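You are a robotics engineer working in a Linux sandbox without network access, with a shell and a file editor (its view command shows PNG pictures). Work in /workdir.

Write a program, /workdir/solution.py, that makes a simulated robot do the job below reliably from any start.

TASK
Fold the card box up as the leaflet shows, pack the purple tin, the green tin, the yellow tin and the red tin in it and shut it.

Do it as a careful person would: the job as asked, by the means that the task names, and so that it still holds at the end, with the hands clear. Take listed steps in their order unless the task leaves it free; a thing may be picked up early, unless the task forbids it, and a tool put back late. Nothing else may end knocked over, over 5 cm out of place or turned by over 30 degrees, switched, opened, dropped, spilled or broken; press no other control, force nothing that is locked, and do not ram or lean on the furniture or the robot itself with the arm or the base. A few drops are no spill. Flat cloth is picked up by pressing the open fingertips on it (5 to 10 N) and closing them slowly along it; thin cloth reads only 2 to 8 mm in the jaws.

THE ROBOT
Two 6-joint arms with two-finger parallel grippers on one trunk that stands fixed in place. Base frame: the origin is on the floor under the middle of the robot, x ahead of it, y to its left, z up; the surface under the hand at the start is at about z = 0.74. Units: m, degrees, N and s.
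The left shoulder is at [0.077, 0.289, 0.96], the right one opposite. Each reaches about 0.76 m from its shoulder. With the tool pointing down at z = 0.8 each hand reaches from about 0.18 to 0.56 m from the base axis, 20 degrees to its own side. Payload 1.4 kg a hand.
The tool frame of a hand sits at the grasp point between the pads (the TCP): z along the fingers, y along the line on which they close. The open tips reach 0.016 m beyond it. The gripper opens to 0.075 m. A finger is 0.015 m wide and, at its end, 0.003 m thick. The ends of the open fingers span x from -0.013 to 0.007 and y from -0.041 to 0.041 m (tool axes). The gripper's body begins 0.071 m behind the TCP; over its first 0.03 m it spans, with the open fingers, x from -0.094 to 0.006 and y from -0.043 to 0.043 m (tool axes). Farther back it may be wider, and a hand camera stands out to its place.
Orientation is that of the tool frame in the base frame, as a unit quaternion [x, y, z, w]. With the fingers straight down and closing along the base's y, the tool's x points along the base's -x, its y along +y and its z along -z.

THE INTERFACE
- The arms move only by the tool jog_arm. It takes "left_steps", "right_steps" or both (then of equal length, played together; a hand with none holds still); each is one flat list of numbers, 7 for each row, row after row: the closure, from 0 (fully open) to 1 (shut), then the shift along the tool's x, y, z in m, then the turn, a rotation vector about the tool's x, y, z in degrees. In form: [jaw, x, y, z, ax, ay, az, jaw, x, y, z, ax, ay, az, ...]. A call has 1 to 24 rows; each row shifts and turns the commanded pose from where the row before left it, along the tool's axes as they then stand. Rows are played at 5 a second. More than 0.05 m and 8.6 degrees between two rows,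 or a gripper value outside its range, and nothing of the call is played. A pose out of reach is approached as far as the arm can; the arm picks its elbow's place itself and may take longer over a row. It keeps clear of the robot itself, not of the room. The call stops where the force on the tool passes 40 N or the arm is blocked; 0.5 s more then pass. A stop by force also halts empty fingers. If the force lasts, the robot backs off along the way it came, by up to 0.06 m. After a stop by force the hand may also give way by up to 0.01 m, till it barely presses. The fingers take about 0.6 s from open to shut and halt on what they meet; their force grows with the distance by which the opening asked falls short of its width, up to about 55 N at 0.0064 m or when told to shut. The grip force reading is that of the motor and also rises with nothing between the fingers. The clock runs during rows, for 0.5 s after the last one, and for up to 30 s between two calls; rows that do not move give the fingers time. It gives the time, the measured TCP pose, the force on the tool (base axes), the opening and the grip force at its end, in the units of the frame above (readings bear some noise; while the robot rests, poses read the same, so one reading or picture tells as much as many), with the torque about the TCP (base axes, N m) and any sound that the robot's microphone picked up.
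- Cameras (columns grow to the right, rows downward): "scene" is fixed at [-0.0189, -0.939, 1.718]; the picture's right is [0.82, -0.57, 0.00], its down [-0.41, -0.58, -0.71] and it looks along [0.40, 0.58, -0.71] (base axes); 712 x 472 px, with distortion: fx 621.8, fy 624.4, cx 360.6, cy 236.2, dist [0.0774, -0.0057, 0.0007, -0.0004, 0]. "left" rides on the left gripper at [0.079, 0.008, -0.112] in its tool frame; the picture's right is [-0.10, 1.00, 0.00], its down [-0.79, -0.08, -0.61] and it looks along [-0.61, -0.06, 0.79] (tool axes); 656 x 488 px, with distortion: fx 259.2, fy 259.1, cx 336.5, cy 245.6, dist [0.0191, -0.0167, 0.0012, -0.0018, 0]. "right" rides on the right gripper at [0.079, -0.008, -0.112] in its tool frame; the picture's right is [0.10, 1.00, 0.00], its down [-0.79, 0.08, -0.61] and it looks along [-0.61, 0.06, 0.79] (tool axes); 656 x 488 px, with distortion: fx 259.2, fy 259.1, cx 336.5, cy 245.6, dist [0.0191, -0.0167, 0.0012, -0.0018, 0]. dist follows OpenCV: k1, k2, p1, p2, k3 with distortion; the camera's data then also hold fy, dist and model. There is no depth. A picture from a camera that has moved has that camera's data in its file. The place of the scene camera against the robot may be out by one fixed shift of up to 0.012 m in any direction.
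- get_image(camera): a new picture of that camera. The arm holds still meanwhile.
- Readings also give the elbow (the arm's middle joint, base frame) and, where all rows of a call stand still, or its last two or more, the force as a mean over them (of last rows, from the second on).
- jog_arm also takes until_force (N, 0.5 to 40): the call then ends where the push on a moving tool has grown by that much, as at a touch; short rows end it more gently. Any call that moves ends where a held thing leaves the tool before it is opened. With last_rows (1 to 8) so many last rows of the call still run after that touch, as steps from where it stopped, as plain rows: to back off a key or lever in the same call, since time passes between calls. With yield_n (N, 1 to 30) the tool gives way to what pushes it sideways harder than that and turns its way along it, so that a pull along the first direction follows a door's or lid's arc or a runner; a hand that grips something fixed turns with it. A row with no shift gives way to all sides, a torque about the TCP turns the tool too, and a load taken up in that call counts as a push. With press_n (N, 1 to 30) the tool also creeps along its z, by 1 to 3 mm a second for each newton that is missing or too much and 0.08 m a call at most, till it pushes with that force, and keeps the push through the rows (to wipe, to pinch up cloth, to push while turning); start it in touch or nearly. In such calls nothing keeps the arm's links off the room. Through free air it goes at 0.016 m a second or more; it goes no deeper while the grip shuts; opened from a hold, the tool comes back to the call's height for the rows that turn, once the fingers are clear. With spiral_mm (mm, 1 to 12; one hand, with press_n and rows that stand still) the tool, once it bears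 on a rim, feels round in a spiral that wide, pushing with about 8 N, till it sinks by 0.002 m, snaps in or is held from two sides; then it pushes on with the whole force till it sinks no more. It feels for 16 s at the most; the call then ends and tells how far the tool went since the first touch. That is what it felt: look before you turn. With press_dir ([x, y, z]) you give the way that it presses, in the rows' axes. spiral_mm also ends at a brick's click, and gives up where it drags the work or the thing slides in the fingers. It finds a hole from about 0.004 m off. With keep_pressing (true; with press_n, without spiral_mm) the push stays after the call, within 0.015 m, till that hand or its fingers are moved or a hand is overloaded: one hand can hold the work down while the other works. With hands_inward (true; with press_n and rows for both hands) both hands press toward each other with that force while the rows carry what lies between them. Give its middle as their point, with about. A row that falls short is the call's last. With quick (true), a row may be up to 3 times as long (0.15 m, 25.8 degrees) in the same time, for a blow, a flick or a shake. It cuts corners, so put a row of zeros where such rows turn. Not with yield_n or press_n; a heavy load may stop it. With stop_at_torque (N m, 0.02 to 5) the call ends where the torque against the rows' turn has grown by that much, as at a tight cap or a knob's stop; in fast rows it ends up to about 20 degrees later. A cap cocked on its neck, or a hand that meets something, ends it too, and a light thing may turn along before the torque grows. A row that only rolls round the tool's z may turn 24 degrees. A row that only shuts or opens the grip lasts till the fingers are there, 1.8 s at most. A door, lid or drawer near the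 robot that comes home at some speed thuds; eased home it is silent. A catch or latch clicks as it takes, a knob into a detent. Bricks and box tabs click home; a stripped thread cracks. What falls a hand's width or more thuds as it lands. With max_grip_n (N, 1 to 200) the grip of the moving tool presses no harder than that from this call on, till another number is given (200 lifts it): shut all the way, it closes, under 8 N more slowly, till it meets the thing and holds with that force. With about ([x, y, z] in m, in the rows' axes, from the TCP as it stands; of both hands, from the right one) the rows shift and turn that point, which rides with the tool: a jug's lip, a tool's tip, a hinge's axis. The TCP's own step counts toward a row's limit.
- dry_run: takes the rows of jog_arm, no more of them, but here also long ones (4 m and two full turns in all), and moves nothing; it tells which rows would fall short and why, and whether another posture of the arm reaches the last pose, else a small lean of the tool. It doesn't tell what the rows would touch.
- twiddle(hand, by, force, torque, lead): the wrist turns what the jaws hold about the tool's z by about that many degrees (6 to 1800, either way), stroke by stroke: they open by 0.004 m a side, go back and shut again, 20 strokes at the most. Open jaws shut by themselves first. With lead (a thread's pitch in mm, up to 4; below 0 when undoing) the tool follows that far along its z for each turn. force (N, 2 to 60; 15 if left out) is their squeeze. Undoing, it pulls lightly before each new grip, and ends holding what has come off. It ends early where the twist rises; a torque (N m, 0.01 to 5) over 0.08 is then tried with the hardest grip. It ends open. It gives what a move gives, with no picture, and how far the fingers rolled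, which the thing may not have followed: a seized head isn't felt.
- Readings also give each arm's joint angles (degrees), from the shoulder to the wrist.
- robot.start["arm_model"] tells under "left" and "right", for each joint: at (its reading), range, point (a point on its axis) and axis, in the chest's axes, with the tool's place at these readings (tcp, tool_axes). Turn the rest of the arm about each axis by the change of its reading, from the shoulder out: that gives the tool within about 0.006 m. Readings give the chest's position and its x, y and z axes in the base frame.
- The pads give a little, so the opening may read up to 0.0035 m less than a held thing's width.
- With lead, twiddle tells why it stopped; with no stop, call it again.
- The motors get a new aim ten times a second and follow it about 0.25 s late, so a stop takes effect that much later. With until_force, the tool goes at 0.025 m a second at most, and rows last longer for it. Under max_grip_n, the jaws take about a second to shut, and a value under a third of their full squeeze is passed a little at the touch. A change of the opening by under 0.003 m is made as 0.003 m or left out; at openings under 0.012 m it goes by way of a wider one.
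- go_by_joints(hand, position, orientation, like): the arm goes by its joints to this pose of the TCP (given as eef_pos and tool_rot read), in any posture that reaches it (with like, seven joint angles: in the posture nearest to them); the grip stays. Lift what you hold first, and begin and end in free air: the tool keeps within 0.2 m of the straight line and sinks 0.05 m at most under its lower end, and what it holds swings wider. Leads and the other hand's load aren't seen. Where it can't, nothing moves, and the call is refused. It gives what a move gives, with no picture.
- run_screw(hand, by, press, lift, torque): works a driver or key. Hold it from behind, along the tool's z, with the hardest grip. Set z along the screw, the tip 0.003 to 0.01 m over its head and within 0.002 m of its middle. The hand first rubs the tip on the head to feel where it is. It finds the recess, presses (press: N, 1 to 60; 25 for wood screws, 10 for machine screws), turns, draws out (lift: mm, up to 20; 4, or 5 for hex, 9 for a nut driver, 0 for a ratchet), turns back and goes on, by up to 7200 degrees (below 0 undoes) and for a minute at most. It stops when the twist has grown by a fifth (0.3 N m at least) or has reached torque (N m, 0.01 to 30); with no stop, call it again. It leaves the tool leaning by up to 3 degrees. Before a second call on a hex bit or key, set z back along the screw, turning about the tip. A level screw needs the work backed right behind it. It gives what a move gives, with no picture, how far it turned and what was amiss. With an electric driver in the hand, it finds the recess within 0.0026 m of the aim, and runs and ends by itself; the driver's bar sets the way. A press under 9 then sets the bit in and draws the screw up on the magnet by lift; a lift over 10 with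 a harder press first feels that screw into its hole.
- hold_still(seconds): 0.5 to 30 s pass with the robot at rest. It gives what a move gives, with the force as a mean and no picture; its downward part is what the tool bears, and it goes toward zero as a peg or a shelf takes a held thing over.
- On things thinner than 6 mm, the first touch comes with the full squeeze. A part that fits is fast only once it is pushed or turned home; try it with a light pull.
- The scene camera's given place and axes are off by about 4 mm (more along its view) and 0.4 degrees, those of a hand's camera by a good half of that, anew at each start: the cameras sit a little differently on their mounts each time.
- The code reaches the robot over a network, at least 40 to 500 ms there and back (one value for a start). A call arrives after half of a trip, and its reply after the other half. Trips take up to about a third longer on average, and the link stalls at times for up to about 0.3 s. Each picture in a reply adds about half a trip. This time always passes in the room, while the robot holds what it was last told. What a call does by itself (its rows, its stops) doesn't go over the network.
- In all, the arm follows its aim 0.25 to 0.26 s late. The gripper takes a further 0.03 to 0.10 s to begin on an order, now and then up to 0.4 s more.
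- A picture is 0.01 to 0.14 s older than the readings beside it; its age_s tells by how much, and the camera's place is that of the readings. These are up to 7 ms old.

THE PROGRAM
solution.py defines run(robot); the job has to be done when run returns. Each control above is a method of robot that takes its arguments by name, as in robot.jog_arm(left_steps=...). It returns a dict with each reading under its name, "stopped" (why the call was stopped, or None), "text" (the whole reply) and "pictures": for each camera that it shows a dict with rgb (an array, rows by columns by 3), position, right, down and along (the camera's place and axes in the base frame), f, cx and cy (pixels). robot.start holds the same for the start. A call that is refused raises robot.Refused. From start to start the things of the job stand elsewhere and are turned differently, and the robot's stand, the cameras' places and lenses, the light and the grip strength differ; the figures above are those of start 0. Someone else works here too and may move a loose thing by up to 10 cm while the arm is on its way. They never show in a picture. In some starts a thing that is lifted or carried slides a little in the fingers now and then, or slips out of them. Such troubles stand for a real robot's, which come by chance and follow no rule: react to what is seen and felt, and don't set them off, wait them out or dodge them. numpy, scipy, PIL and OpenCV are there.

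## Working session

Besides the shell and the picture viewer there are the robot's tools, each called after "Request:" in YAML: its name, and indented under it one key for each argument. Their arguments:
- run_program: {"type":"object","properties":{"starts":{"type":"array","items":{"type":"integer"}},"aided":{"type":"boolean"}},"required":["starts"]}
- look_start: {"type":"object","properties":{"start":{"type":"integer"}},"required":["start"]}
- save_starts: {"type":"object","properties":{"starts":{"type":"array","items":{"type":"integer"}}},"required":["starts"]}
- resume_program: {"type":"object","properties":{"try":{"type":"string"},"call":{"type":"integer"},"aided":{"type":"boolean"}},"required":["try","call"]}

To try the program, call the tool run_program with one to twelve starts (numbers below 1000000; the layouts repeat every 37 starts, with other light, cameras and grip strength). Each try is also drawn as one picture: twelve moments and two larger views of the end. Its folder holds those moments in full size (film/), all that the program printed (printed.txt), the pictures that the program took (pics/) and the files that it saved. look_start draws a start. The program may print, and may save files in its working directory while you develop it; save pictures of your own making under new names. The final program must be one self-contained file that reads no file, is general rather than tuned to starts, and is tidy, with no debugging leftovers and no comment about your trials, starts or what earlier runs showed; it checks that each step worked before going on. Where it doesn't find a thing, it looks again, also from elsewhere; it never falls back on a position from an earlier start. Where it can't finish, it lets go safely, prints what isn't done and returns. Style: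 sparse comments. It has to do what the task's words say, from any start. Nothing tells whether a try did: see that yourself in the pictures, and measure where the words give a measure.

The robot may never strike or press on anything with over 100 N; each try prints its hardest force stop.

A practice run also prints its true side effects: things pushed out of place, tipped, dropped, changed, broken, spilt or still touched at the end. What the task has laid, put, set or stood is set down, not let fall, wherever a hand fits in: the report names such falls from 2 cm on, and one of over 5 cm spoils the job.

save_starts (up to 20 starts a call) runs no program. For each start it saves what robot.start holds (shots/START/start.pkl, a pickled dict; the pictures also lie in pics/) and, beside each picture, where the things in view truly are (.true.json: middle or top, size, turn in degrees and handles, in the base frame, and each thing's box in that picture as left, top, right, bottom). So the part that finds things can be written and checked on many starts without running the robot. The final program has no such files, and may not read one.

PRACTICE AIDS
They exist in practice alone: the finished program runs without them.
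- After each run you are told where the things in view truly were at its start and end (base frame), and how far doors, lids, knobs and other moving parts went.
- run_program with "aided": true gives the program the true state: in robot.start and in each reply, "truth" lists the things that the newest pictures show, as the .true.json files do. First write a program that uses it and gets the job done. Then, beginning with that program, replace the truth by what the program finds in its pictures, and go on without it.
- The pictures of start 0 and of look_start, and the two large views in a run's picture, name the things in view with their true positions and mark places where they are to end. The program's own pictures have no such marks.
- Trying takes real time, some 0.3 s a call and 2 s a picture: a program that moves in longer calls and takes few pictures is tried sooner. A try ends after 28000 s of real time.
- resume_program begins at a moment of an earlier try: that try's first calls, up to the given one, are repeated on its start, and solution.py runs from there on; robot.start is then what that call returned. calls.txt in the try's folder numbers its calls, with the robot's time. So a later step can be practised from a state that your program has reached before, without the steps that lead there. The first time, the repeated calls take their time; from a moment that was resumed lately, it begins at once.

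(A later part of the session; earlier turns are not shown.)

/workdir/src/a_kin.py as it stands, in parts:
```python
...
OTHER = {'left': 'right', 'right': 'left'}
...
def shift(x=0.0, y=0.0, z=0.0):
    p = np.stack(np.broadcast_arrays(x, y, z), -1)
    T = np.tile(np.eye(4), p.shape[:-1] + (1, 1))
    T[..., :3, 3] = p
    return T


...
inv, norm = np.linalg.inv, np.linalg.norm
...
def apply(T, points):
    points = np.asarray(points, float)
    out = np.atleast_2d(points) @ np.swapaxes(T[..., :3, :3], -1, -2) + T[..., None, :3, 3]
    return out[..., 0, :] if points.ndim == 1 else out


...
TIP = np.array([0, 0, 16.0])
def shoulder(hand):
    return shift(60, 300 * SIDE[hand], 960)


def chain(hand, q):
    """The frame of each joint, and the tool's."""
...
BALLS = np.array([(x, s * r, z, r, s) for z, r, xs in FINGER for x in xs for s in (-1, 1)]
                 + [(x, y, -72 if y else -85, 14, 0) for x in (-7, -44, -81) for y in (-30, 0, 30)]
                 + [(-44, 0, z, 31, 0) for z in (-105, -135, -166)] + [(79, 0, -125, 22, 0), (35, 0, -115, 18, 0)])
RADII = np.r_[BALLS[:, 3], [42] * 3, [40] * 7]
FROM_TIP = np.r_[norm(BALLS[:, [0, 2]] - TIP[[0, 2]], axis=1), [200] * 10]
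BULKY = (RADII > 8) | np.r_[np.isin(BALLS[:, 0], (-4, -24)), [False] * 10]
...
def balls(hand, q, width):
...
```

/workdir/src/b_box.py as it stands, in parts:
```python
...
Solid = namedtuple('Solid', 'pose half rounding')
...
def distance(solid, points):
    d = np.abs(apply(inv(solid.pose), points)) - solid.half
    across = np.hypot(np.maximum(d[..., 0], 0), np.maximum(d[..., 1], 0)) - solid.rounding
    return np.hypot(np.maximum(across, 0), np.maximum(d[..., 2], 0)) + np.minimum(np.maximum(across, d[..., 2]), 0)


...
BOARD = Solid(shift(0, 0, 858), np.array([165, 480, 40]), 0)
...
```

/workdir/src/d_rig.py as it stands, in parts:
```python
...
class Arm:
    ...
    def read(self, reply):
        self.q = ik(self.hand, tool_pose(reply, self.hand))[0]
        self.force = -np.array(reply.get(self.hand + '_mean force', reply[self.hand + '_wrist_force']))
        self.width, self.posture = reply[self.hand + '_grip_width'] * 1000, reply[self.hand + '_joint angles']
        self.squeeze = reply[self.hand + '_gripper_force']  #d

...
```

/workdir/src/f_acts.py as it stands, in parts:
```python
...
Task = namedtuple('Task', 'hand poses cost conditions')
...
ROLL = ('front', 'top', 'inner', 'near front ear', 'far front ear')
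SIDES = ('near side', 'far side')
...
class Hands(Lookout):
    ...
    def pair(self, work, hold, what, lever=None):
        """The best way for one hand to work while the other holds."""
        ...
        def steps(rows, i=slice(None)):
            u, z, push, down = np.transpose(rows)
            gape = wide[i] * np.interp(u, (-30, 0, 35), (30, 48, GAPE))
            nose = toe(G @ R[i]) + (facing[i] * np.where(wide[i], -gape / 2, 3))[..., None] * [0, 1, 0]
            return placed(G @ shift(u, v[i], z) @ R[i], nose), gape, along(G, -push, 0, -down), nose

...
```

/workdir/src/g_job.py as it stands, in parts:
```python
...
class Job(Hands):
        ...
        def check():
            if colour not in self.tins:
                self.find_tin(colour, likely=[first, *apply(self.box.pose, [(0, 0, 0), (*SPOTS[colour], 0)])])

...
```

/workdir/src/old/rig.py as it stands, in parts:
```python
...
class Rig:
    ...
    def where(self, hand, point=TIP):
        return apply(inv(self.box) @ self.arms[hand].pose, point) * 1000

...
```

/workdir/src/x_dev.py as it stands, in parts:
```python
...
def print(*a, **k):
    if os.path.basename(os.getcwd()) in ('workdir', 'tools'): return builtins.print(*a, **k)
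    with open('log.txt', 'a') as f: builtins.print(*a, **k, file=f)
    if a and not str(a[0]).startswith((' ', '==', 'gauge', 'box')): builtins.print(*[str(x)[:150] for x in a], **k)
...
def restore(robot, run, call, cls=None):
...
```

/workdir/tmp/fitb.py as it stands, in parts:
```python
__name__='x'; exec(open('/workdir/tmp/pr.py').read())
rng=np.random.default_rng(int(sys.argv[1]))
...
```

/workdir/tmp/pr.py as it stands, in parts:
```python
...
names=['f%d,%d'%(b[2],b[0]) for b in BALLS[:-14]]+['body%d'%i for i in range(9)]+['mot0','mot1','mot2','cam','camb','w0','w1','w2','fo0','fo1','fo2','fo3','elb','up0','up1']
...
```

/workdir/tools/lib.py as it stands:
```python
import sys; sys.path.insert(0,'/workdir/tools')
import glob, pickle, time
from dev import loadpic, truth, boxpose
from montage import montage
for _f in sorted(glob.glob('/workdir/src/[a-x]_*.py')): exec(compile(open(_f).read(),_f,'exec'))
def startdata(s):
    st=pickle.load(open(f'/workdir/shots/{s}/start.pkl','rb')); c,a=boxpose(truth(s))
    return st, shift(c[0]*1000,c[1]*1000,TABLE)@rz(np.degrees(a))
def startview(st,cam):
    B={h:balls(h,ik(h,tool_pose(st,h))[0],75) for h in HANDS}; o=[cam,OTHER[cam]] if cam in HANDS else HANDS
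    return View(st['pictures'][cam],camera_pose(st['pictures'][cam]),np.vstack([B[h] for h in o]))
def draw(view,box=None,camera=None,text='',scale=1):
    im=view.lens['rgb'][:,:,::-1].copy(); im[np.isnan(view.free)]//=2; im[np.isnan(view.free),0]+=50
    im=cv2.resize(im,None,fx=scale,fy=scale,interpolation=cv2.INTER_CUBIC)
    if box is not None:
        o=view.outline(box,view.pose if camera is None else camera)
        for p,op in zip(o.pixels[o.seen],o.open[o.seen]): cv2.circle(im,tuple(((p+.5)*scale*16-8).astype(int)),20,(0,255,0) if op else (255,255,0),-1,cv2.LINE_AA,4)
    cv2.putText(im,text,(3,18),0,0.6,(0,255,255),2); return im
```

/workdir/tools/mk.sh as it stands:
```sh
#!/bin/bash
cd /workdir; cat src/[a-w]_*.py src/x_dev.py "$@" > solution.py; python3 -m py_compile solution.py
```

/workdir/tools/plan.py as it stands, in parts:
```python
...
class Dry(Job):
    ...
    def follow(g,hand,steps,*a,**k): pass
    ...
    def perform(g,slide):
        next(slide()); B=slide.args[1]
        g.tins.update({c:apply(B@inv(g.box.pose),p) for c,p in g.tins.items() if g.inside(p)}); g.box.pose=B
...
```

```bash
cd /workdir; cat > tmp/fitc.py <<'E'
__name__='x'; exec(open('/workdir/tmp/pr.py').read())
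A=[];B=[]
for d in D:
    for k,y in [(d['row'],1),(d['row']-1,0)] if d['row'] is not None else [(23,0)]:
        (A if d['kind']=='arm' else B).append((d['hand'],d['qs'][k],d['w'],d['qo'],d['wo'],y))
def cs(h,q,w,X,keep):
    F=chain(h,q); e=[apply(F[l],np.array([x,s*(y+f*w/2),z])) for l,x,y,z,r,f in X for s in ((-1,1) if y else (1,))]
    return np.vstack([balls(h,q,w)[keep]]+e)
def test(X,board=BOARD,R=RADII,keep=BULKY,show=0):
    r=np.r_[R[keep],[x[4] for x in X for s in ((-1,1) if x[2] else (1,))]]; nm=[n for n,k in zip(names,keep) if k]+['X%d'%i for i,x in enumerate(X) for s in ((-1,1) if x[2] else (1,))]
    G=[cdist(cs(h,q,w,X,keep),cs(OTHER[h],qo,wo,X,keep))-r[:,None]-r for h,q,w,qo,wo,y in A]; ga=np.array([g.min() for g in G]); ya=np.array([a[-1] for a in A])
    near=np.r_[FROM_TIP[keep]<200,[x[0]>=4 for x in X for s in ((-1,1) if x[2] else (1,))]]
    H=[np.minimum(distance(board,c),np.where(near,distance(Solid(shoulder(h)@shift(10,0,-10),np.array([0,0,55]),55),c),999))-r for h,q,w,_,_,y in B for c in [cs(h,q,w,X,keep)]]; gb=np.array([g.min() for g in H]); yb=np.array([b[-1] for b in B])
    for n,g,y in (('arm',ga,ya),('body',gb,yb)): print(' ',n,'hit',np.percentile(g[y==1],[10,50,80,90,97,99,100]).round(),end='')
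    print()
    if show:
        print([(round(ga[i]),)+tuple(nm[k] for k in np.unravel_index(G[i].argmin(),G[i].shape))+(A[i][2],round(A[i][4])) for i in np.argsort(-ga*ya)[:14]])
        print([(round(gb[i]),nm[H[i].argmin()],B[i][2],cs(*B[i][:3],X,keep)[H[i].argmin()].round().tolist()) for i in np.argsort(-gb*yb)[:8]])
test([])
low=Solid(shift(0,0,845),np.array([165,480,53]),0)
test([],low)
R=RADII.copy(); R[names.index('w2')]=54
X=[(6,-86,16,-52,8,1),(6,-44,18,-62,10,1),(6,-5,14,-50,10,1)]
test(X,low,R,show=1)
X+=[(6,-5,52,-70,10,0),(6,-85,50,-68,10,0)]
test(X,low,R,show=1)
X+=[(3,80,12,72,26,0),(2,-50,0,15,65,0)]
test(X,low,R,show=1)
E
time OMP_NUM_THREADS=1 python3 tmp/fitc.py 2>&1 | sed 's/np.int64//g; s/np.float64//g'
```

```text
  arm hit [-12.  -1.   6.  10.  15.  23.  46.]  body hit [-11.  -2.  11.  14.  19.  20.  23.]
  arm hit [-12.  -1.   6.  10.  15.  23.  46.]  body hit [-11.  -2.  11.  14.  19.  20.  23.]
  arm hit [-13.  -4.   1.   5.  12.  23.  46.]  body hit [-11.  -2.  10.  13.  19.  20.  23.]
[(46, 'fo3', 'w0', (40), 50), (42, 'fo3', 'w0', (75), 50), (24, 'body5', 'w0', (0), 75), (24, 'X0', 'w0', (40), 75), (23, 'cam', 'cam', (0), 75), (23, 'X0', 'w0', (40), 75), (22, 'body8', 'w0', (0), 75), (22, 'fo3', 'w1', (75), 0), (21, 'w0', 'w1', (0), 75), (15, 'mot2', 'f8,-4', (75), 50), (15, 'cam', 'body8', (0), 75), (14, 'w0', 'f-52,-5', (0), 50), (12, 'body8', 'w2', (0), 50), (12, 'body0', 'X0', (40), 75)]
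[(23, 'body2', (0), [198.0, 441.0, 915.0]), (22, 'body2', (0), [201.0, 59.0, 854.0]), (21, 'body0', (0), [200.0, -448.0, 883.0]), (20, 'body6', (0), [199.0, 102.0, 843.0]), (20, 'body0', (0), [199.0, 183.0, 860.0]), (19, 'body6', (0), [156.0, -282.0, 965.0]), (19, 'f-33,-1', (0), [192.0, -432.0, 902.0]), (18, 'cam', (0), [103.0, -281.0, 1045.0])]
  arm hit [-14.  -5.   1.   4.   9.  14.  43.]  body hit [-11.  -4.  -0.   4.  13.  15.  19.]
[(43, 'elb', 'X4', (40), 50), (42, 'fo3', 'w0', (75), 50), (22, 'fo3', 'w1', (75), 0), (18, 'X3', 'w0', (0), 75), (15, 'cam', 'body8', (0), 75), (13, 'X4', 'w0', (40), 75), (13, 'fo1', 'X3', (75), 50), (12, 'w0', 'up0', (40), 0), (10, 'w0', 'f-52,-74', (0), 75), (10, 'w2', 'w0', (75), 50), (10, 'w0', 'f-33,-1', (0), 50), (10, 'X4', 'w0', (0), 75), (9, 'X4', 'w1', (40), 75), (9, 'w0', 'body8', (75), 75)]
[(19, 'f-33,-1', (0), [192.0, -432.0, 902.0]), (18, 'cam', (0), [103.0, -281.0, 1045.0]), (15, 'f8,-4', (40), [182.0, -194.0, 828.0]), (14, 'f8,-4', (0), [182.0, -288.0, 824.0]), (14, 'f8,-4', (40), [182.0, -95.0, 851.0]), (14, 'cam', (0), [136.0, 238.0, 1002.0]), (13, 'f8,-4', (40), [181.0, -283.0, 818.0]), (13, 'X3', (0), [181.0, 455.0, 914.0])]
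  arm hit [-16.  -9.  -4.  -1.   4.   9.  18.]  body hit [-11.  -4.  -0.   4.  13.  15.  19.]
[(18, 'X6', 'X5', (40), 50), (18, 'X6', 'X5', (75), 50), (13, 'X6', 'X5', (75), 50), (9, 'X4', 'w1', (40), 75), (9, 'X3', 'X5', (0), 75), (9, 'w1', 'body8', (0), 75), (8, 'w1', 'f-33,-1', (40), 50), (8, 'X6', 'w1', (0), 75), (7, 'w2', 'f8,-4', (0), 50), (7, 'X4', 'X5', (40), 75), (6, 'w2', 'X5', (75), 50), (6, 'w1', 'X3', (75), 50), (4, 'X4', 'X5', (75), 75), (4, 'X6', 'w1', (75), 0)]
[(19, 'f-33,-1', (0), [192.0, -432.0, 902.0]), (18, 'cam', (0), [103.0, -281.0, 1045.0]), (15, 'f8,-4', (40), [182.0, -194.0, 828.0]), (14, 'f8,-4', (0), [182.0, -288.0, 824.0]), (14, 'f8,-4', (40), [182.0, -95.0, 851.0]), (14, 'cam', (0), [136.0, 238.0, 1002.0]), (13, 'f8,-4', (40), [181.0, -283.0, 818.0]), (13, 'X3', (0), [181.0, 455.0, 914.0])]
real	0m5.188s
user	0m5.002s
sys	0m0.098s
```

```bash
cd /workdir; python3 - <<'E'
s=open('tmp/fitc.py').read(); s=s[:s.index('test([])')]
s+='''R=RADII.copy(); R[names.index('w2')]=53
test([],BOARD,R)
X=[(6,-5,52,-68,10,0),(6,-85,52,-66,10,0)]
test(X,BOARD,R)
test(X+[(3,80,0,72,33,0)],BOARD,R)
test(X+[(3,80,0,72,33,0),(2,-50,0,15,70,0)],BOARD,R)
R[names.index('w0')]=38; R[names.index('w1')]=38
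test(X+[(3,80,0,72,33,0),(2,-50,0,15,70,0)],BOARD,R,show=1)
test(X+[(3,85,0,75,34,0),(2,-50,0,15,70,0),(6,-86,16,-52,8,1)],BOARD,R,show=1)
'''
open('tmp/fitd.py','w').write(s)
E
OMP_NUM_THREADS=1 python3 tmp/fitd.py 2>&1 | sed 's/np.int64//g; s/np.float64//g' | cut -c1-400; grep -n "RADII\|FROM_TIP\|ON_FINGER\|BULKY" src/[a-x]_*.py | cut -c1-170
```

```text
  arm hit [-13.  -3.   3.   6.  13.  23.  46.]  body hit [-11.  -2.  11.  14.  19.  20.  23.]
  arm hit [-14.  -4.   2.   4.   9.  16.  42.]  body hit [-11.  -4.  -0.   6.  14.  17.  19.]
  arm hit [-17. -10.  -4.  -1.   4.  10.  32.]  body hit [-11.  -4.  -0.   6.  14.  17.  19.]
  arm hit [-17. -10.  -4.  -1.   3.   8.   9.]  body hit [-11.  -4.  -0.   6.  14.  17.  19.]
  arm hit [-17.  -9.  -3.   0.   4.   8.  12.]  body hit [-11.  -4.  -0.   6.  14.  17.  19.]
[(12, 'X2', 'body8', (0), 75), (11, 'X1', 'X2', (40), 75), (9, 'X0', 'X2', (0), 75), (9, 'X2', 'f8,-4', (40), 50), (8, 'w2', 'f8,-4', (0), 50), (8, 'X3', 'X2', (75), 50), (8, 'X3', 'X2', (40), 50), (8, 'w1', 'up0', (40), 50), (7, 'X3', 'w1', (0), 75), (7, 'X2', 'body8', (0), 0), (6, 'f-52,-51', 'X2', (75), 75), (6, 'f-52,-51', 'X2', (75), 75), (5, 'X2', 'body8', (40), 0), (5, 'f-52,-74', 'X2', (75
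[(19, 'f-33,-1', (0), [192.0, -432.0, 902.0]), (18, 'cam', (0), [103.0, -281.0, 1045.0]), (17, 'f-33,-1', (40), [191.0, 160.0, 823.0]), (15, 'f8,-4', (40), [182.0, -194.0, 828.0]), (14, 'f8,-4', (0), [182.0, -288.0, 824.0]), (14, 'f8,-4', (40), [182.0, -95.0, 851.0]), (14, 'cam', (0), [136.0, 238.0, 1002.0]), (13, 'X0', (40), [188.0, -257.0, 894.0])]
  arm hit [-20. -11.  -5.  -2.   2.   5.  12.]  body hit [-11.  -4.  -0.   6.  14.  17.  19.]
[(12, 'X1', 'w1', (40), 75), (10, 'X2', 'body6', (0), 75), (8, 'w1', 'up0', (40), 50), (7, 'X3', 'w1', (0), 75), (6, 'X2', 'f8,-4', (40), 50), (4, 'X0', 'X2', (0), 75), (4, 'X3', 'X2', (0), 50), (3, 'X3', 'X2', (75), 50), (3, 'X2', 'body8', (0), 0), (3, 'X3', 'w1', (75), 0), (3, 'mot2', 'X2', (40), 75), (2, 'X3', 'X2', (40), 50), (2, 'w0', 'f-52,-5', (75), 75), (2, 'w2', 'w1', (75), 75)]
[(19, 'f-33,-1', (0), [192.0, -432.0, 902.0]), (18, 'cam', (0), [103.0, -281.0, 1045.0]), (17, 'f-33,-1', (40), [191.0, 160.0, 823.0]), (15, 'f8,-4', (40), [182.0, -194.0, 828.0]), (14, 'f8,-4', (0), [182.0, -288.0, 824.0]), (14, 'f8,-4', (40), [182.0, -95.0, 851.0]), (14, 'cam', (0), [136.0, 238.0, 1002.0]), (13, 'X0', (40), [188.0, -257.0, 894.0])]
src/a_kin.py:192:RADII = np.r_[BALLS[:, 3], [42] * 3, [40] * 7]
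src/a_kin.py:193:FROM_TIP = np.r_[norm(BALLS[:, [0, 2]] - TIP[[0, 2]], axis=1), [200] * 10]
src/a_kin.py:194:BULKY = (RADII > 8) | np.r_[np.isin(BALLS[:, 0], (-4, -24)), [False] * 10]
src/a_kin.py:195:ON_FINGER = np.r_[BALLS[:, 4] != 0, [False] * 10]
src/c_see.py:67:        ratio = np.resize(RADII + np.where(abs(RADII - 13) < 2, 10, 3.5), len(centres)) / norm(centres, axis=1)
src/d_rig.py:95:    return (np.minimum(distance(BOARD, centres), np.where(FROM_TIP < 200, distance(foot, centres), np.inf)) - RADII - 7).min(-1) / 12
src/d_rig.py:100:    radii = [np.resize(RADII[BULKY], bulk.shape[2]) for bulk in (ours, theirs)]
src/d_rig.py:176:        need = np.minimum(0.2 * FROM_TIP, 20)
src/d_rig.py:180:            gap = distance(solid, centres) - RADII
src/d_rig.py:182:                gap = np.where(ON_FINGER, np.inf, gap / need)
src/d_rig.py:184:                gap = np.where(FROM_TIP > 15, gap / need, np.inf)
src/d_rig.py:195:        return np.stack([arm.balls(q, width), told], 1)[..., BULKY, :].reshape(len(poses), 2, -1, 3)
src/d_rig.py:200:        return apart(bulk, np.array([[other.balls(other.links, other.width), told]])[..., BULKY, :])[:, 0]
src/d_rig.py:260:            room = self.room(hand, np.stack([true, balls(hand, q, width)], 1)[..., BULKY, :])
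src/x_dev.py:105:    c = arm.balls(q, np.broadcast_to(width, slack.shape)); need = np.minimum(0.2 * FROM_TIP, 20)
src/x_dev.py:107:        gap = distance(solid, c) - RADII
src/x_dev.py:108:        parts[name] = (np.where(ON_FINGER, np.inf, gap / need) if name in touch else np.where(FROM_TIP > 15, gap / need, np.inf) if name == 'table' else 
src/x_dev.py:109:    parts['trunk'] = (distance(BOARD, balls(hand, pushed, np.broadcast_to(width, slack.shape))) - RADII - 7).min(-1) / 12
```

```bash
cd /workdir; tools/e <<'E'
cut('a','RADII = np.r_[BALLS','def balls','''# The robot's own check for collisions takes the gripper, the wrist and the elbow to be larger than they are: link, x, y, z, radius.
PADDING = [(6, x, y, -67, 10) for x in (-5, -85) for y in (-52, 52)] + [(3, 80, 0, 72, 33), (3, 0, 0, 0, 53), (2, -50, 0, 15, 70)]
RADII = np.r_[BALLS[:, 3], [42] * 3, [40] * 7, [ball[4] for ball in PADDING]]
REAL = np.arange(len(RADII)) < len(RADII) - len(PADDING)
FROM_TIP = np.r_[norm(BALLS[:, [0, 2]] - TIP[[0, 2]], axis=1), [200] * 10, [90] * 4, [200] * 3]
BULKY = (RADII > 8) | np.r_[np.isin(BALLS[:, 0], (-4, -24)), [False] * 17]
ON_FINGER = np.r_[BALLS[:, 4] != 0, [False] * 17]


''')
sub('a','''    return np.concatenate([apply(tool, BALLS[:, :3]) + spread, wrist, fore, upper], -2)''','''    padding = [apply(frames[link], [centre]) for link, *centre, _ in PADDING]
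    return np.concatenate([apply(tool, BALLS[:, :3]) + spread, wrist, fore, upper, *padding], -2)''')
sub('c','np.resize(RADII + np.where(abs(RADII - 13) < 2, 10, 3.5), len(centres))','np.resize(REAL * (RADII + np.where(abs(RADII - 13) < 2, 10, 3.5)), len(centres))')
sub('d','''            gap = distance(solid, centres) - RADII
''','''            gap = np.where(REAL, distance(solid, centres) - RADII, np.inf)
''')
sub('d','.min((1, 3)) - 6) / 20','.min((1, 3)) - 3) / 20')
sub('x','gap = distance(solid, c) - RADII','gap = np.where(REAL, distance(solid, c) - RADII, np.inf)')
sub('f','''        i, press = self.pair(Task(hand, poses[:, -1:], cost,''','''        i, press = self.pair(Task(hand, shift(z=np.array([0, 55])) @ poses[:, -1:], cost,''')
E
sed -n 55,80p src/c_see.py; sed -n 50,70p tools/plan.py; grep -h "STOP" -B12 runs/097_start9/log.txt | sed -n 14,60p | cut -c1-170
```

```text
        shares.append(np.where(inside & (share > 0) & (OWNER != index), share, np.inf))
    return np.min(shares, 0), np.argmin(shares, 0)


class View:
    """What a camera sees from a pose, past the balls that stand for the arms."""

    def __init__(self, lens, pose, centres, top=None):
        self.lens, self.pose, self.top = lens, pose, top
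        rows, columns = lens['rgb'].shape[:2]
        u, v = np.meshgrid((np.arange(2, columns, 4) - lens['cx']) / lens['f'], (np.arange(2, rows, 4) - lens['cy']) / lens['f'])
        centres = apply(inv(pose), centres)
        ratio = np.resize(REAL * (RADII + np.where(abs(RADII - 13) < 2, 10, 3.5)), len(centres)) / norm(centres, axis=1)
        hidden = unit(np.dstack([u, v, np.ones_like(u)])) @ unit(centres[ratio < 0.9]).T > np.sqrt(1 - ratio[ratio < 0.9] ** 2)
        self.free = np.where(cv2.resize(hidden.any(-1).astype(np.uint8), (columns, rows)), np.nan, 1).astype(np.float32)

    @cached_property
    def logs(self):
        return np.log(cv2.GaussianBlur(self.lens['rgb'].astype(np.float32), (0, 0), 0.7) + 8) * self.free[..., None]

    @cached_property
    def warmth(self):
        """Tells card from table in any light."""
        return self.logs[..., 0] - self.logs[..., 2]

    @cached_property
        elif n=='lid flat': A['back']=3
        elif n=='lid': A.update(back=88,lid=94)
        elif 'tin' in n: g.tins[n[:-4]]=apply(g.box.pose,[*SPOTS[n[:-4]],3]) if 'pack' in what else g.fetched
        elif n.endswith('ear'): A[n]=84
        else: A[n]=19 if A[n]<8 else 85 if 'side' in n else 96 if 'wing' in n else 48 if n=='inner' else 58
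def code(what):
    if what[0]=='-': return what.replace(' ','')
    w=what.split(); return ('p' if w[0]=='start' else '')+''.join(x[0] for x in w[2:]).upper()
def report(s,g):
    B=startdata(s)[1]
    builtins.print('%2d %3.0f %4.0f %3.0f lf%3.0f |'%(s,B[0,3],B[1,3],yaw_of(B),g.top[1,0]-B[0,3]),' '.join('%s%s'%(code(w),'' if sc==-2 else '!' if sc<0 else ':%.1f'%sc+('c%.1f'%c if c>1 else '')) for w,sc,c in g.log if sc<0.3 or c>1.6),flush=True)
if __name__=='__main__':
    args=sys.argv[1:]; Dry.verbose='-v' in args
    if not Dry.verbose: print=lambda *a,**k:None
    else: Dry.explain=0.3
    for s in [int(a) for a in args if a!='-v']:
        g=Dry(s)
        for step in g.steps(): step()
        report(s,g)
  v [15] facing [-1] cant [0] [-45]
  look #344 left 174/229 fix [-1.2 -1.6  0.2] d(-0 2 -0.4) top=8/0 inner=42/49
  land right -5 F -0.8 -> -9.5 [-0.2  0.3  0.2] sag 1.7
  hold right [  1. -63.   3.] tilt 25 [ -1.   0. -24.]
   lag left 2 [-3.  6. -4.] [ 2. -1. -2.]
   lag left 4 [-1.  9. -6.] [ 0. -0. -1.]
   lag left 14 [ 1. -4.  7.] [ 0. -1.  0.]
   lag left 16 [-0.  2. -8.] [ -1.  -1. -15.]
   lag left 18 [  0.   0. -14.] [ -2.  -1. -24.]
   lag left 20 [  1.  -2. -16.] [ -3.   1. -29.]
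   lag left 22 [  0.   1. -19.] [  1.  -2. -34.]
STOP left stopped in row 3 (left hand): the force on the tool passed its limit at 46 N (the readings are from after the stop); the commanded pose is now the measured one
--
  wall -4.4 l[ 7. 87. 38.] F[ 3. -3. -1.] r[ -26. -236.    3.] F[ -2.   0. -26.]
   lag left 6 [-1. -6.  4.] [-2. -8. -3.]
  over d(-1 -90 -0.9) t91 front=90 top=86 inner=93 nbe=90 back=91
  inspect #562 right 152/196 23/43 fix [-4.  -1.8  1.2] d(3 0 -0.5) top=92/86 inner=89/93 back=32/31 nbe=83/84
  inspect #564 right 180/234 34/50 fix [-1.6 -0.3  0.4] d(-1 -0 0.0) front=86/90 top=90/86 inner=88/93 back=31/31 nbe=79/84
  checkpoint 564 cpu 354
== lay the lid flat
  plan lay the lid flat 1.50 cost 0.00 work 1.50 hold 1.50 gap 3.32
  land left -5 F -1.0 -> -7.0 [ 1.1 -1.7 -0.7] sag 1.0
  hold left [ 1. 47.  2.] tilt 0 [ -0.   1. -15.]
  land right -2.5 F -1.1 -> -5.3 [-1.1  0.8 -0.7] sag 0.3
  hold right [ -21. -234.    2.] tilt 0 [ -2.  -0. -10.]
STOP left left hand out of reach, approached as far as the arm can: row 19 (row 19: the arm would meet the other arm; short by 0.006 m and 3.0 degrees)
  at call 584 ['<lambda>1811', 'inspect1118', 'go782', 'travel793'] q [-67.  59.  53.  45. -40. -85.] now [-67.  59.  53.  46. -38. -81.] trunk 1.47 F [ 1. -3. -2.] w 50
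STOP left left hand out of reach, approached as far as the arm can: row 1 (row 1: the arm would meet the other arm; short by 0.014 m and 0.0 degrees)
  at call 586 ['<lambda>1811', 'inspect1120', 'withdraw890', 'move718'] q [-67.  58.  52.  48. -38. -82.] now [-67.  59.  53.  46. -39. -82.] trunk 1.31 F [ 2. -5. -0.] w
STOP right right hand out of reach, approached as far as the arm can: row 2 (row 2: the arm would meet the other arm; short by 0.016 m and 0.0 degrees)
  at call 589 ['inspect1118', 'go780', 'park787', 'travel793'] q [ -7.  -1. 110.  71.   0.  -3.] now [ -7.  -1. 106.  75.   0.  -2.] trunk 7.04 F [ 0. -0. -0.] w 62
STOP left left hand out of reach, approached as far as the arm can: row 1 (row 1: the arm would meet the other arm; short by 0.012 m and 0.0 degrees)
  at call 591 ['<lambda>1811', 'inspect1120', 'withdraw890', 'move718'] q [-67.  58.  52.  47. -39. -82.] now [-67.  59.  54.  45. -39. -82.] trunk 1.43 F [ 0. -1. -0.] w
STOP right right hand out of reach, approached as far as the arm can: row 2 (row 2: the arm would meet the other arm; short by 0.024 m and 0.0 degrees)
--
  look #656 right 46/48 fix [ 1.4 -0.1  0. ] d(-2 -1 -0.3) 
  land right -2.5 F -1.0 -> -4.5 [-0.1 -0.8 -0.8] sag -0.3
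  u -26.8 [66. 66.  0. 65. 65. 64. 63. 62. 60.] d(-6 -0 -0.3) t1 lid=0 fw=44
  inspect #675 right 132/176 21/21 fix [-5.8 -1.9 -0.6] d(-2 1 0.2) fw=19/18
  checkpoint 675 cpu 370
== fold the far wing
  plan fold the far wing 0.90 cost 0.74 work 1.47 hold 0.90 gap 1.07
  v [-5.] facing [-1] lean [-15] cant [0] wide [1]
  look #677 right 53/56 fix [1.8 4.3 0.7] d(-2 -1 -0.3) 
  land left -8 F -1.2 -> -3.7 [ 4.1 -2.8  1. ] sag 1.9
  hold left [  12. -165.    5.] tilt 45 [ -0.   2. -24.]
  over d(-1 -1 -0.6) t1 ns=89 front=89 top=86 fw=172
```

```bash
cd /workdir; for r in 097_start9 097_start24 097_start34; do echo "### $r"; sed -n '/== fold the far front ear/,/== fold the near back ear/p' runs/$r/log.txt | grep -v "astray\|^  land\|^  hold\|^  plan\|^  why\|^  at call" | sed 's/  */ /g; s/\. / /g; s/\.\]/]/g; s/\[ /[/g' | cut -c1-130 | awk '/lag left/{sub(/ lag left/,""); printf "%s;", $0; next} {print}'; done
```

```text
### 097_start9
== fold the far front ear
 tilt [42] swing [0] cant [0]
 look #280 left 133/161 fix [-1.7 0.1 -0 ] d(1 2 -0.3) inner=54/53
 over d(1 2 -0.3) inner=53 fs=84 ffe=148
 inspect #305 left 156/190 17/23 fix [1.2 -0.8 1.3] d(1 3 -0.1) ffe=78/78
 checkpoint 305 cpu 73
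== fold the front wall
 v [15] facing [-1] cant [0] [-45]
 look #307 left 153/218 fix [-1.4 1.2 0.4] d(1 2 -0.1) 
 2 [-3 6 -5] [-0 -1 -1]; 6 [1 4 -8] [1 -4 -11]; 8 [1 5 -10] [1 -4 -16]; 10 [1 -2 -6] [-3 -5 -23]; 12 [2 -34 16] [0 -7 -4];fold the front wall: the left hand is held up
 inspect #340 left 80/145 34/94 fix [-3 15.1 0.5] d(2 -15 0.0) front=37/32 top=22/0 inner=87/50 ns=84/80
 inspect #342 left 173/202 45/56 fix [-5.1 3.5 0.8] d(-1 0 -0.5) front=29/32 top=10/0 inner=42/49
 checkpoint 342 cpu 97
== fold the front wall
 arrange -0.74 -> -0.95 None
 v [15] facing [-1] cant [0] [-45]
 look #344 left 174/229 fix [-1.2 -1.6 0.2] d(-0 2 -0.4) top=8/0 inner=42/49
 2 [-3 6 -4] [2 -1 -2]; 4 [-1 9 -6] [0 -0 -1]; 14 [1 -4 7] [0 -1 0]; 16 [-0 2 -8] [-1 -1 -15]; 18 [0 0 -14] [-2 -1 -24]; 20 [1 -2 -16] [-3 1 -29]; 22 [0 1 -19] [1 -2 -34];STOP left stopped in row 3 (left hand): the force on the tool passed its limit at 46 N (the readings are from after the stop); the
fold the front wall: the left arm was stopped
 inspect left no fit
 inspect #390 right 149/182 45/59 fix [0.9 0.1 -0.5] d(-1 2 0.1) front=48/51 top=14/1 inner=62/65 fs=79/83
 checkpoint 390 cpu 216
== fold the front wall
 arrange -0.86 -> -1.03 ('near side', array([400., -56]), -5)
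 look #393 right 62/76 fix [-1.5 -1.5 -0.1] d(-0 2 -0.0) front=47/51 top=13/1 inner=61/65
 inspect #400 right 131/158 fix [1.1 -1.5 1.7] d(0 1 0.0) top=11/1 inner=60/64 nfe=80/84
 v [35] facing [-1] cant [-12] [-34]
 look #403 left 181/199 fix [-1.2 -0.5 0.7] d(1 1 0.1) top=10/1 inner=58/64 nfe=80/84
 2 [-1 6 -5] [1 0 -2]; 4 [-0 8 -5] [3 -0 -2]; 6 [1 6 -4] [-1 -0 2]; 10 [-5 -5 4] [1 -0 -2]; 12 [-5 -5 4] [-1 -0 -3]; slid left stopped in row 3 (le
 slack [-0 2 -6]
 22 [-7 -2 -4] [1 -2 -9]; 24 [-7 -1 -6] [1 2 -9]; slid left stopped in row 3 (le
 26 [-8 2 -5] [2 0 -5]; rolled w 10.2 d(1 2 0.1) nfe=90 front=90 top=54 inner=122 fs=88
 look #445 right 69/74 fix [4.2 3.5 0.8] d(-4 -1 -1.0) t1 front=87/90
 pressed [-2.1 -53.8 57.6] [1 1 -34] d(-4 -1 -1.0) t1 
 down 3 w 9.0 [0 -0 -17] [-1 0 -33] heard: click, click
 clicked d(-4 -1 -1.0) top=81 inner=100
 both [-9.9 29.2 56.3] [-0 2 -22] [-1 -0 -32] d(-4 -1 -0.9) top=94 inner=86
 inspect #475 right 116/123 72/73 fix [-1.6 -1.4 1.7] d(-3 1 -0.4) front=88/90 top=94/95 inner=87/85
 checkpoint 475 cpu 335
== fold the near back ear
### 097_start24
== fold the far front ear
 arrange -0.29 -> -0.13 ('near side', array([420., -152]), -10)
 look #290 right 71/76 fix [-1.7 -1.8 1 ] d(-0 1 -0.1) top=0/8 inner=43/34
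 inspect #297 right 208/249 fix [2.1 -3.5 1.9] d(-0 -0 0.1) top=0/8 inner=43/34
 tilt [42] swing [24] cant [-10]
 look #300 left 130/172 fix [2.9 -2.6 -0.4] d(-2 0 1.0) top=0/8 inner=41/34
 0 [-8 4 -5] [-6 2 -2]; 2 [11 -4 10] [-5 2 0]; 10 [-9 3 -9] [3 -3 -1]; over d(-2 0 1.0) fs=88 top=8 inner=34 ffe=156
 inspect #324 left 113/163 13/23 fix [-4.2 2.1 -0.3] d(2 -2 0.4) top=0/8 inner=41/34 ffe=83/156~
 inspect #326 left 123/163 14/23 fix [-2.6 1.6 0.5] d(-0 -1 0.3) inner=40/34 ffe=83/156~
 checkpoint 326 cpu 66
== fold the front wall
 arrange -98.49 -> -0.56 ('near side', array([390., -200]), -15)
 look #330 right 61/66 fix [-1.8 -0.5 0.9] d(1 -0 0.1) top=0/8 inner=42/34
 inspect #337 right 180/196 fix [4.9 -1 0.1] d(-3 2 0.3) 
 v [35] facing [-1] cant [-12] [-34]
 look #339 left 180/253 fix [-3.6 3.8 -1.7] d(-0 -1 0.1) top=0/8 inner=44/34
 2 [-3 5 -8] [3 -3 -1]; 4 [-1 4 -7] [4 -5 -2]; 10 [-1 -5 7] [-2 -5 3]; 18 [1 3 -9] [1 -2 -19]; 20 [2 2 -14] [-0 -1 -23]; 22 [2 3 -18] [2 -3 -29]; 24 [1 0 -18] [5 -2 -27]; slid left stopped in row 3 (le
 slack [1 1 -6]
 26 [-4 4 -5] [1 -1 -6]; rolled w 9.0 d(1 -0 0.2) ns=88 front=90 nfe=90 fs=88 top=58 inner=121 ffe=90
 look #380 right 62/93 fix [0.8 0 0 ] d(0 -1 0.1) fs=92/88
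 pressed [-7.7 -47.7 54.8] [0 1 -33] d(0 -1 0.0) top=76 inner=105
 down 3 w 9.3 [1 -0 -15] [1 1 -31] heard: click, click
 clicked d(0 -1 0.0) top=94 inner=87
 both [-7.8 30.4 58 ] [1 1 -22] [2 0 -34] d(0 -1 0.1) top=95 inner=86
STOP left left hand out of reach, approached as far as the arm can: row 3 (row 3: the arm would meet the other arm; short by 0.01 
fold the front wall: the left arm was stopped
STOP left left hand out of reach, approached as far as the arm can: row 1 (row 1: the arm would meet the other arm; short by 0.011
 inspect #419 right 150/157 79/82 fix [4.2 2.6 0.5] d(-3 -4 -0.2) front=90/90 top=92/95 inner=88/85
 checkpoint 419 cpu 136
== fold the near back ear
### 097_start34
== fold the far front ear
 tilt [42] swing [0] cant [-10]
 look #298 left 133/183 fix [-1.2 -2.5 0.3] d(1 3 0.9) 
 over d(1 3 0.8) ffe=157
 inspect #322 left 157/187 16/23 fix [-0.3 1.5 1.2] d(1 2 0.7) ffe=85/85
 checkpoint 322 cpu 112
== fold the front wall
 arrange 0.02 -> -0.00 ('near side', array([360., -104]), -5)
 look #326 right 64/67 fix [-0.4 -0.6 1.3] d(2 3 0.5) 
 inspect #333 right 172/185 fix [-0.3 -3.4 0.5] d(-1 3 0.4) inner=55/50 fs=79/82
 v [15] facing [-1] cant [0] [-45]
 look #335 left 184/251 fix [0.5 1.8 -0 ] d(-0 2 0.7) inner=53/50
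 22 [-0 2 -9] [-0 0 -16]; 24 [-3 2 -8] [4 -0 -15]; slid left stopped in row 3 (le
 26 [-5 4 -5] [1 1 -5]; rolled w 9.9 d(0 1 0.8) ns=88 front=90 nfe=90 top=56 inner=122 fs=88 ffe=90
 look #377 right 38/55 fix [0.5 -0.2 0.1] d(-1 1 0.5) 
 pressed [-2.5 -49.1 55.3] [-4 -1 -34] d(-1 1 0.6) 
 down 3 w 8.6 [2 -1 -17] [-4 -1 -33] 
 down 6 w 8.8 [5 -4 -26] [-3 -1 -31] heard: click, click
 clicked d(-1 1 0.6) top=87 inner=94
 both [-14.5 6.2 41.2] [0 1 -3] [-2 -1 -34] d(-1 1 0.6) top=94 inner=87
 inspect #412 right 130/135 65/67 fix [0.8 2.9 1.4] d(-3 -0 0.5) front=89/90 top=92/93 inner=88/87
 checkpoint 412 cpu 209
== fold the near back ear
```

```bash
cd /workdir
tools/e <<'E'
cut('f','ROLLING = np.array','# The back wall\'s and the lid','''ROLLING = np.array([(0, 0, 0, 38, 0, 34, 0, 0), (0, 0, 0, 38, 0, 40, 2, 1), (4, 4, 52, 38, 0, 50, 5, 2.6), (26, 4, 52, 38, 0, 50, 5.2, 2),
                    (54, 4, 52, 38, 0, 50, 4.8, 0.3), (80, 4, 52, 38, 0, 50, 4.3, -1.5), (84, 4, 54, 39, 30, 40, 3.5, -1.5),
                    (87, 5, 63, 40, 48, 11, 3.2, -1.7), (88, 9, 72, 26, 45, 12, 1.8, -4), (88, 13, 89, 8, 41, 13, 0.8, -6),
                    (89, 18, 110, 0, 34, 13, 0.8, -7), (90, 40, 118, 0, 20, 15, 1, -4), (90, 58, 118, 0, 15, 10, 0, 0)], float)
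''')
sub('d','gain=0.15, limit=20):','gain=0.15, most=5):')
sub('d','if norm(lag) > limit:','if norm(lag) > 20:')
sub('d','bias + gain * lag, -5, 5)','bias + gain * lag, -most, most)')
sub('f','''        # Pushed too far in, the wall would swing the ears into the inner wall's way.
        self.follow(hand, steps[18:], self.follow(hand, steps[:18]), np.array([0, 0, 0.15]), 27)
''','''        bias = self.follow(hand, steps[:18])
        # Pushed too far in, the wall would swing the ears into the inner wall's way. Pressing them down takes force.
        bias = self.follow(hand, steps[18:32], bias, [0, 0, 0.15])
        self.follow(hand, [step for step in steps[32:] for _ in range(2)], bias, [0, 0, 0.7], 22)
''')
sub('g','mosts = [152, 158, 162, 162, 162]','mosts = [157, 160, 162, 162, 162]')
E
cat > tmp/r.py <<'E'
def run(robot):
    g = restore(robot, '097_start9', 305)
    g.verbose = 3; g.shots = (0, 2, 4, 6, 8, 12, 16, 20); g.watch = ROLL + SIDES
    try: g.perform(g.roll_front)
    except Trouble as t: print(t)
E
tools/mk.sh tmp/r.py
```

```text
(no output)
```

Request:
resume_program:
  try: "097_start9"
  call: 305
  aided: true

```text
start 9: the program ran to its end; ended at 748 s after 104 calls; force stops 0; side effects: none; picture: runs/099_start9/film.png
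truly, at the start (base frame, m): card box middle [0.436, -0.162, 0.741], turned 180.0 degrees; purple tin middle [0.285, 0.112, 0.75], turned 121.0 degrees; card box inside top [0.436, -0.163, 0.743], turned 180.0 degrees; green tin middle [0.383, 0.158, 0.75], turned 62.0 degrees; yellow tin middle [0.465, 0.12, 0.75], turned 1.0 degrees; red tin middle [0.558, 0.161, 0.75], turned -26.0 degrees; card box right side middle [0.324, -0.161, 0.741], turned to 0.0 degrees (shut 90.0, open 0.0); card box right front ear middle [0.325, -0.048, 0.741], turned to -0.0 degrees (shut 90.0, open 0.0); card box front wall middle [0.437, -0.049, 0.741], turned to -0.0 degrees (shut 90.0, open 0.0); card box wall top middle [0.437, -0.02, 0.741], turned to -0.0 degrees (shut 90.0, open 0.0); card box inner wall middle [0.437, 0.008, 0.741], turned to -0.0 degrees (shut 90.0, open 0.0); card box right back ear middle [0.323, -0.272, 0.741], turned to 0.0 degrees (shut 90.0, open 0.0); card box back wall middle [0.435, -0.274, 0.741], turned to -0.0 degrees (shut 90.0, open 0.0); card box left side middle [0.548, -0.162, 0.741], turned to 0.0 degrees (shut 90.0, open 0.0); card box left front ear middle [0.549, -0.05, 0.741], turned to -0.0 degrees (shut 90.0, open 0.0); card box right lid wing middle [0.332, -0.383, 0.741], turned to 0.0 degrees (shut 90.0, open 0.0)
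truly, at the end (base frame, m): card box middle [0.385, -0.118, 0.742], turned -177.0 degrees; purple tin middle [0.285, 0.112, 0.75], turned 121.0 degrees; card box inside top [0.385, -0.119, 0.743], turned -177.0 degrees; green tin middle [0.383, 0.158, 0.75], turned 62.0 degrees; yellow tin middle [0.465, 0.12, 0.75], turned 1.0 degrees; red tin middle [0.558, 0.161, 0.75], turned -26.0 degrees; card box wall top middle [0.38, -0.034, 0.792], turned to 92.9 degrees (shut 90.0, open 0.0); card box front wall middle [0.38, -0.031, 0.767], turned to 89.5 degrees (shut 90.0, open 0.0); card box inner wall middle [0.38, -0.038, 0.767], turned to 86.2 degrees (shut 90.0, open 0.0); card box right front ear middle [0.323, -0.038, 0.767], turned to 89.6 degrees (shut 90.0, open 0.0); card box left front ear middle [0.437, -0.031, 0.767], turned to 89.6 degrees (shut 90.0, open 0.0); card box left side middle [0.471, -0.113, 0.767], turned to 89.7 degrees (shut 90.0, open 0.0); card box right side middle [0.298, -0.122, 0.767], turned to 89.8 degrees (shut 90.0, open 0.0); card box left back ear middle [0.48, -0.225, 0.767], turned to -5.3 degrees (shut 90.0, open 0.0); card box right back ear middle [0.298, -0.234, 0.767], turned to -12.7 degrees (shut 90.0, open 0.0); card box back wall middle [0.391, -0.23, 0.741], turned to -0.0 degrees (shut 90.0, open 0.0)
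truly, parts that move: card box right side turns from 90 (shut) to 0 (open) degrees: 0 at the start, 0 to 147.9 on the way, 89.8 at the end; card box right front ear turns from 90 (shut) to 0 (open) degrees: -0 at the start, -31.5 to 149.8 on the way, 89.6 at the end; card box front wall turns from 90 (shut) to 0 (open) degrees: -0 at the start, -0.1 to 90.6 on the way, 89.5 at the end; card box wall top turns from 90 (shut) to 0 (open) degrees: -0 at the start, -0 to 94.3 on the way, 92.9 at the end; card box inner wall turns from 90 (shut) to 0 (open) degrees: -0 at the start, -0.1 to 126.3 on the way, 86.2 at the end; card box right back ear turns from 90 (shut) to 0 (open) degrees: 0 at the start, -31.4 to 0 on the way, -12.7 at the end; card box back wall turns from 90 (shut) to 0 (open) degrees: -0 at the start, -0.5 to 0.6 on the way, -0 at the end; card box left side turns from 90 (shut) to 0 (open) degrees: 0 at the start, 0 to 143.1 on the way, 89.7 at the end
```

```bash
cd /workdir; cat runs/099_start9/log.txt | grep -v astray | sed 's/  */ /g; s/\. / /g; s/\.\]/]/g; s/\[ /[/g' | cut -c1-150
```

```text
 plan press the tabs home 0.86 cost 0.92 work 0.94 hold 1.38 gap 0.86
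 plan fold the front wall 0.89 cost 0.41 work 0.89 hold 1.09 gap 0.99
 v [15] facing [-1] cant [0] [-45]
 look #307 left 158/217 fix [-1.5 1.3 0.3] d(1 2 -0.1) 
 land right -2.5 F -0.8 -> -4.3 [-2.1 0.6 0.4] sag 0.3
 hold right [-22 -62 5] tilt 25 [-2 1 -25]
 0 R 68.8 polar 7 lag [-2 5 -4] [-0 -1 -1] front=0 top=2 inner=56 nfe=80 ffe=78 ns=82 fs=82
 2 R 63.0 polar 8 lag [-2 6 -5] [1 -2 -2] front=1 top=2 inner=61 nfe=80 ffe=78 ns=82 fs=82
 4 R 60.2 polar 6 lag [-1 3 -3] [3 -5 -0] front=3 top=2 inner=61 nfe=80 ffe=78 ns=82 fs=82
 6 R 59.4 polar 13 lag [-0 -0 3] [-2 -4 4] front=10 top=2 inner=61 nfe=80 ffe=78 ns=82 fs=82
 8 R 59.1 polar 23 lag [-0 -1 3] [-1 -4 4] front=19 top=3 inner=61 nfe=80 ffe=78 ns=82 fs=82
 10 R 59.7 polar 39 lag [1 -1 1] [-2 -4 2]
 12 R 59.3 polar 53 lag [3 -0 1] [-1 -5 0] front=44 top=5 inner=67 nfe=80 ffe=78 ns=82 fs=82
 14 R 59.6 polar 67 lag [2 0 0] [1 -3 -1]
 16 R 59.9 polar 79 lag [3 -1 -0] [2 -4 -2] front=69 top=5 inner=66 nfe=85 ffe=84 ns=80 fs=79
 0 R 62.4 polar 85 lag [2 -0 0] [0 -1 -3] front=70 top=5 inner=71 nfe=85 ffe=84 ns=80 fs=79
 2 R 65.5 polar 91 lag [1 1 -0] [3 -2 -3] front=71 top=5 inner=73 nfe=85 ffe=85 ns=80 fs=79
 4 R 72.4 polar 102 lag [0 -0 1] [1 -3 -2] front=74 top=5 inner=72 nfe=86 ffe=86 ns=80 fs=79
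 6 R 79.0 polar 113 lag [1 -1 3] [2 -4 -1] front=78 top=5 inner=74 nfe=87 ffe=87 ns=80 fs=79
 8 R 77.4 polar 116 lag [0 -1 2] [2 -2 -2] front=80 top=5 inner=78 nfe=87 ffe=87 ns=80 fs=79
 10 R 72.7 polar 118 lag [-0 -3 3] [3 -3 -3]
 12 R 69.2 polar 122 lag [-1 -1 1] [3 -2 -3] front=82 top=7 inner=90 nfe=88 ffe=88 ns=80 fs=79
 0 R 68.3 polar 124 lag [-0 -0 -0] [2 -2 -4] front=84 top=7 inner=91 nfe=88 ffe=90 ns=80 fs=79
 2 R 66.7 polar 127 lag [0 2 -0] [2 -1 -5] front=87 top=7 inner=92 nfe=89 ffe=94 ns=80 fs=80
 4 R 65.4 polar 128 lag [1 2 -3] [1 -1 -9] front=88 top=7 inner=96 nfe=89 ffe=94 ns=80 fs=81
 6 R 55.7 polar 132 lag [0 -0 3] [2 -1 -6] front=90 top=10 inner=108 nfe=90 ffe=90 ns=82 fs=83
 8 R 52.8 polar 132 lag [1 -1 1] [2 -2 -6] front=90 top=11 inner=110 nfe=90 ffe=90 ns=82 fs=83
 10 R 52.4 polar 132 lag [1 1 -2] [2 -2 -7]
 slid left stopped in row 3 (le
 12 R 45.7 polar 134 lag [1 0 0] [-2 2 -9] front=90 top=14 inner=120 nfe=90 ffe=90 ns=84 fs=84
 slid left stopped in row 3 (le
 slack [-0 1 -4]
 slid left stopped in row 1 (le
 slack [-2 2 -7]
 14 R 41.3 polar 132 lag [-1 -1 -1] [0 0 -7]
 slid left stopped in row 3 (le
 16 R 36.8 polar 131 lag [-0 -1 -1] [-1 1 -9] front=90 top=25 inner=126 nfe=90 ffe=90 ns=86 fs=86
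 slid left stopped in row 3 (le
 slack [-1 1 -4]
 18 R 34.1 polar 130 lag [-1 0 -1] [-0 -2 -5]
 slid left stopped in row 3 (le
 20 R 29.8 polar 132 lag [1 0 0] [-1 2 -4] front=90 top=40 inner=123 nfe=90 ffe=90 ns=87 fs=87
 22 R 25.9 polar 133 lag [-1 0 1] [-1 2 -5]
 24 R 22.8 polar 131 lag [0 -0 0] [-0 2 -3]
 26 R 21.3 polar 132 lag [1 2 -1] [-0 2 -3]
 rolled w 9.0 d(-1 3 -0.3) ns=88 nfe=90 front=91 top=57 inner=122 fs=88 ffe=90
 look #383 right 70/99 fix [0.9 1.7 1.6] d(-1 0 0.2) 
 land right -5 F -0.7 -> -4.8 [0.2 2.2 1.2] sag 2.9
 pressed [-0.1 -50.2 57.7] [-1 -1 -34] d(-1 0 0.1) top=80 inner=100
 down 3 w 9.1 [3 -1 -14] [-0 -1 -32] 
 down 6 w 9.3 [3 0 -21] [0 -1 -35] 
 down 9 w 9.3 [2 0 -21] [-0 -1 -36] 
 light 4 w 9.4 [-0 -1 -33] d(-1 0 0.1) top=94 inner=86
 light 7 w 9.4 [-1 -1 -34] d(-1 0 0.1) top=94 inner=86
 light 10 w 9.4 [-1 -1 -34] d(-1 0 0.1) top=94 inner=86
```

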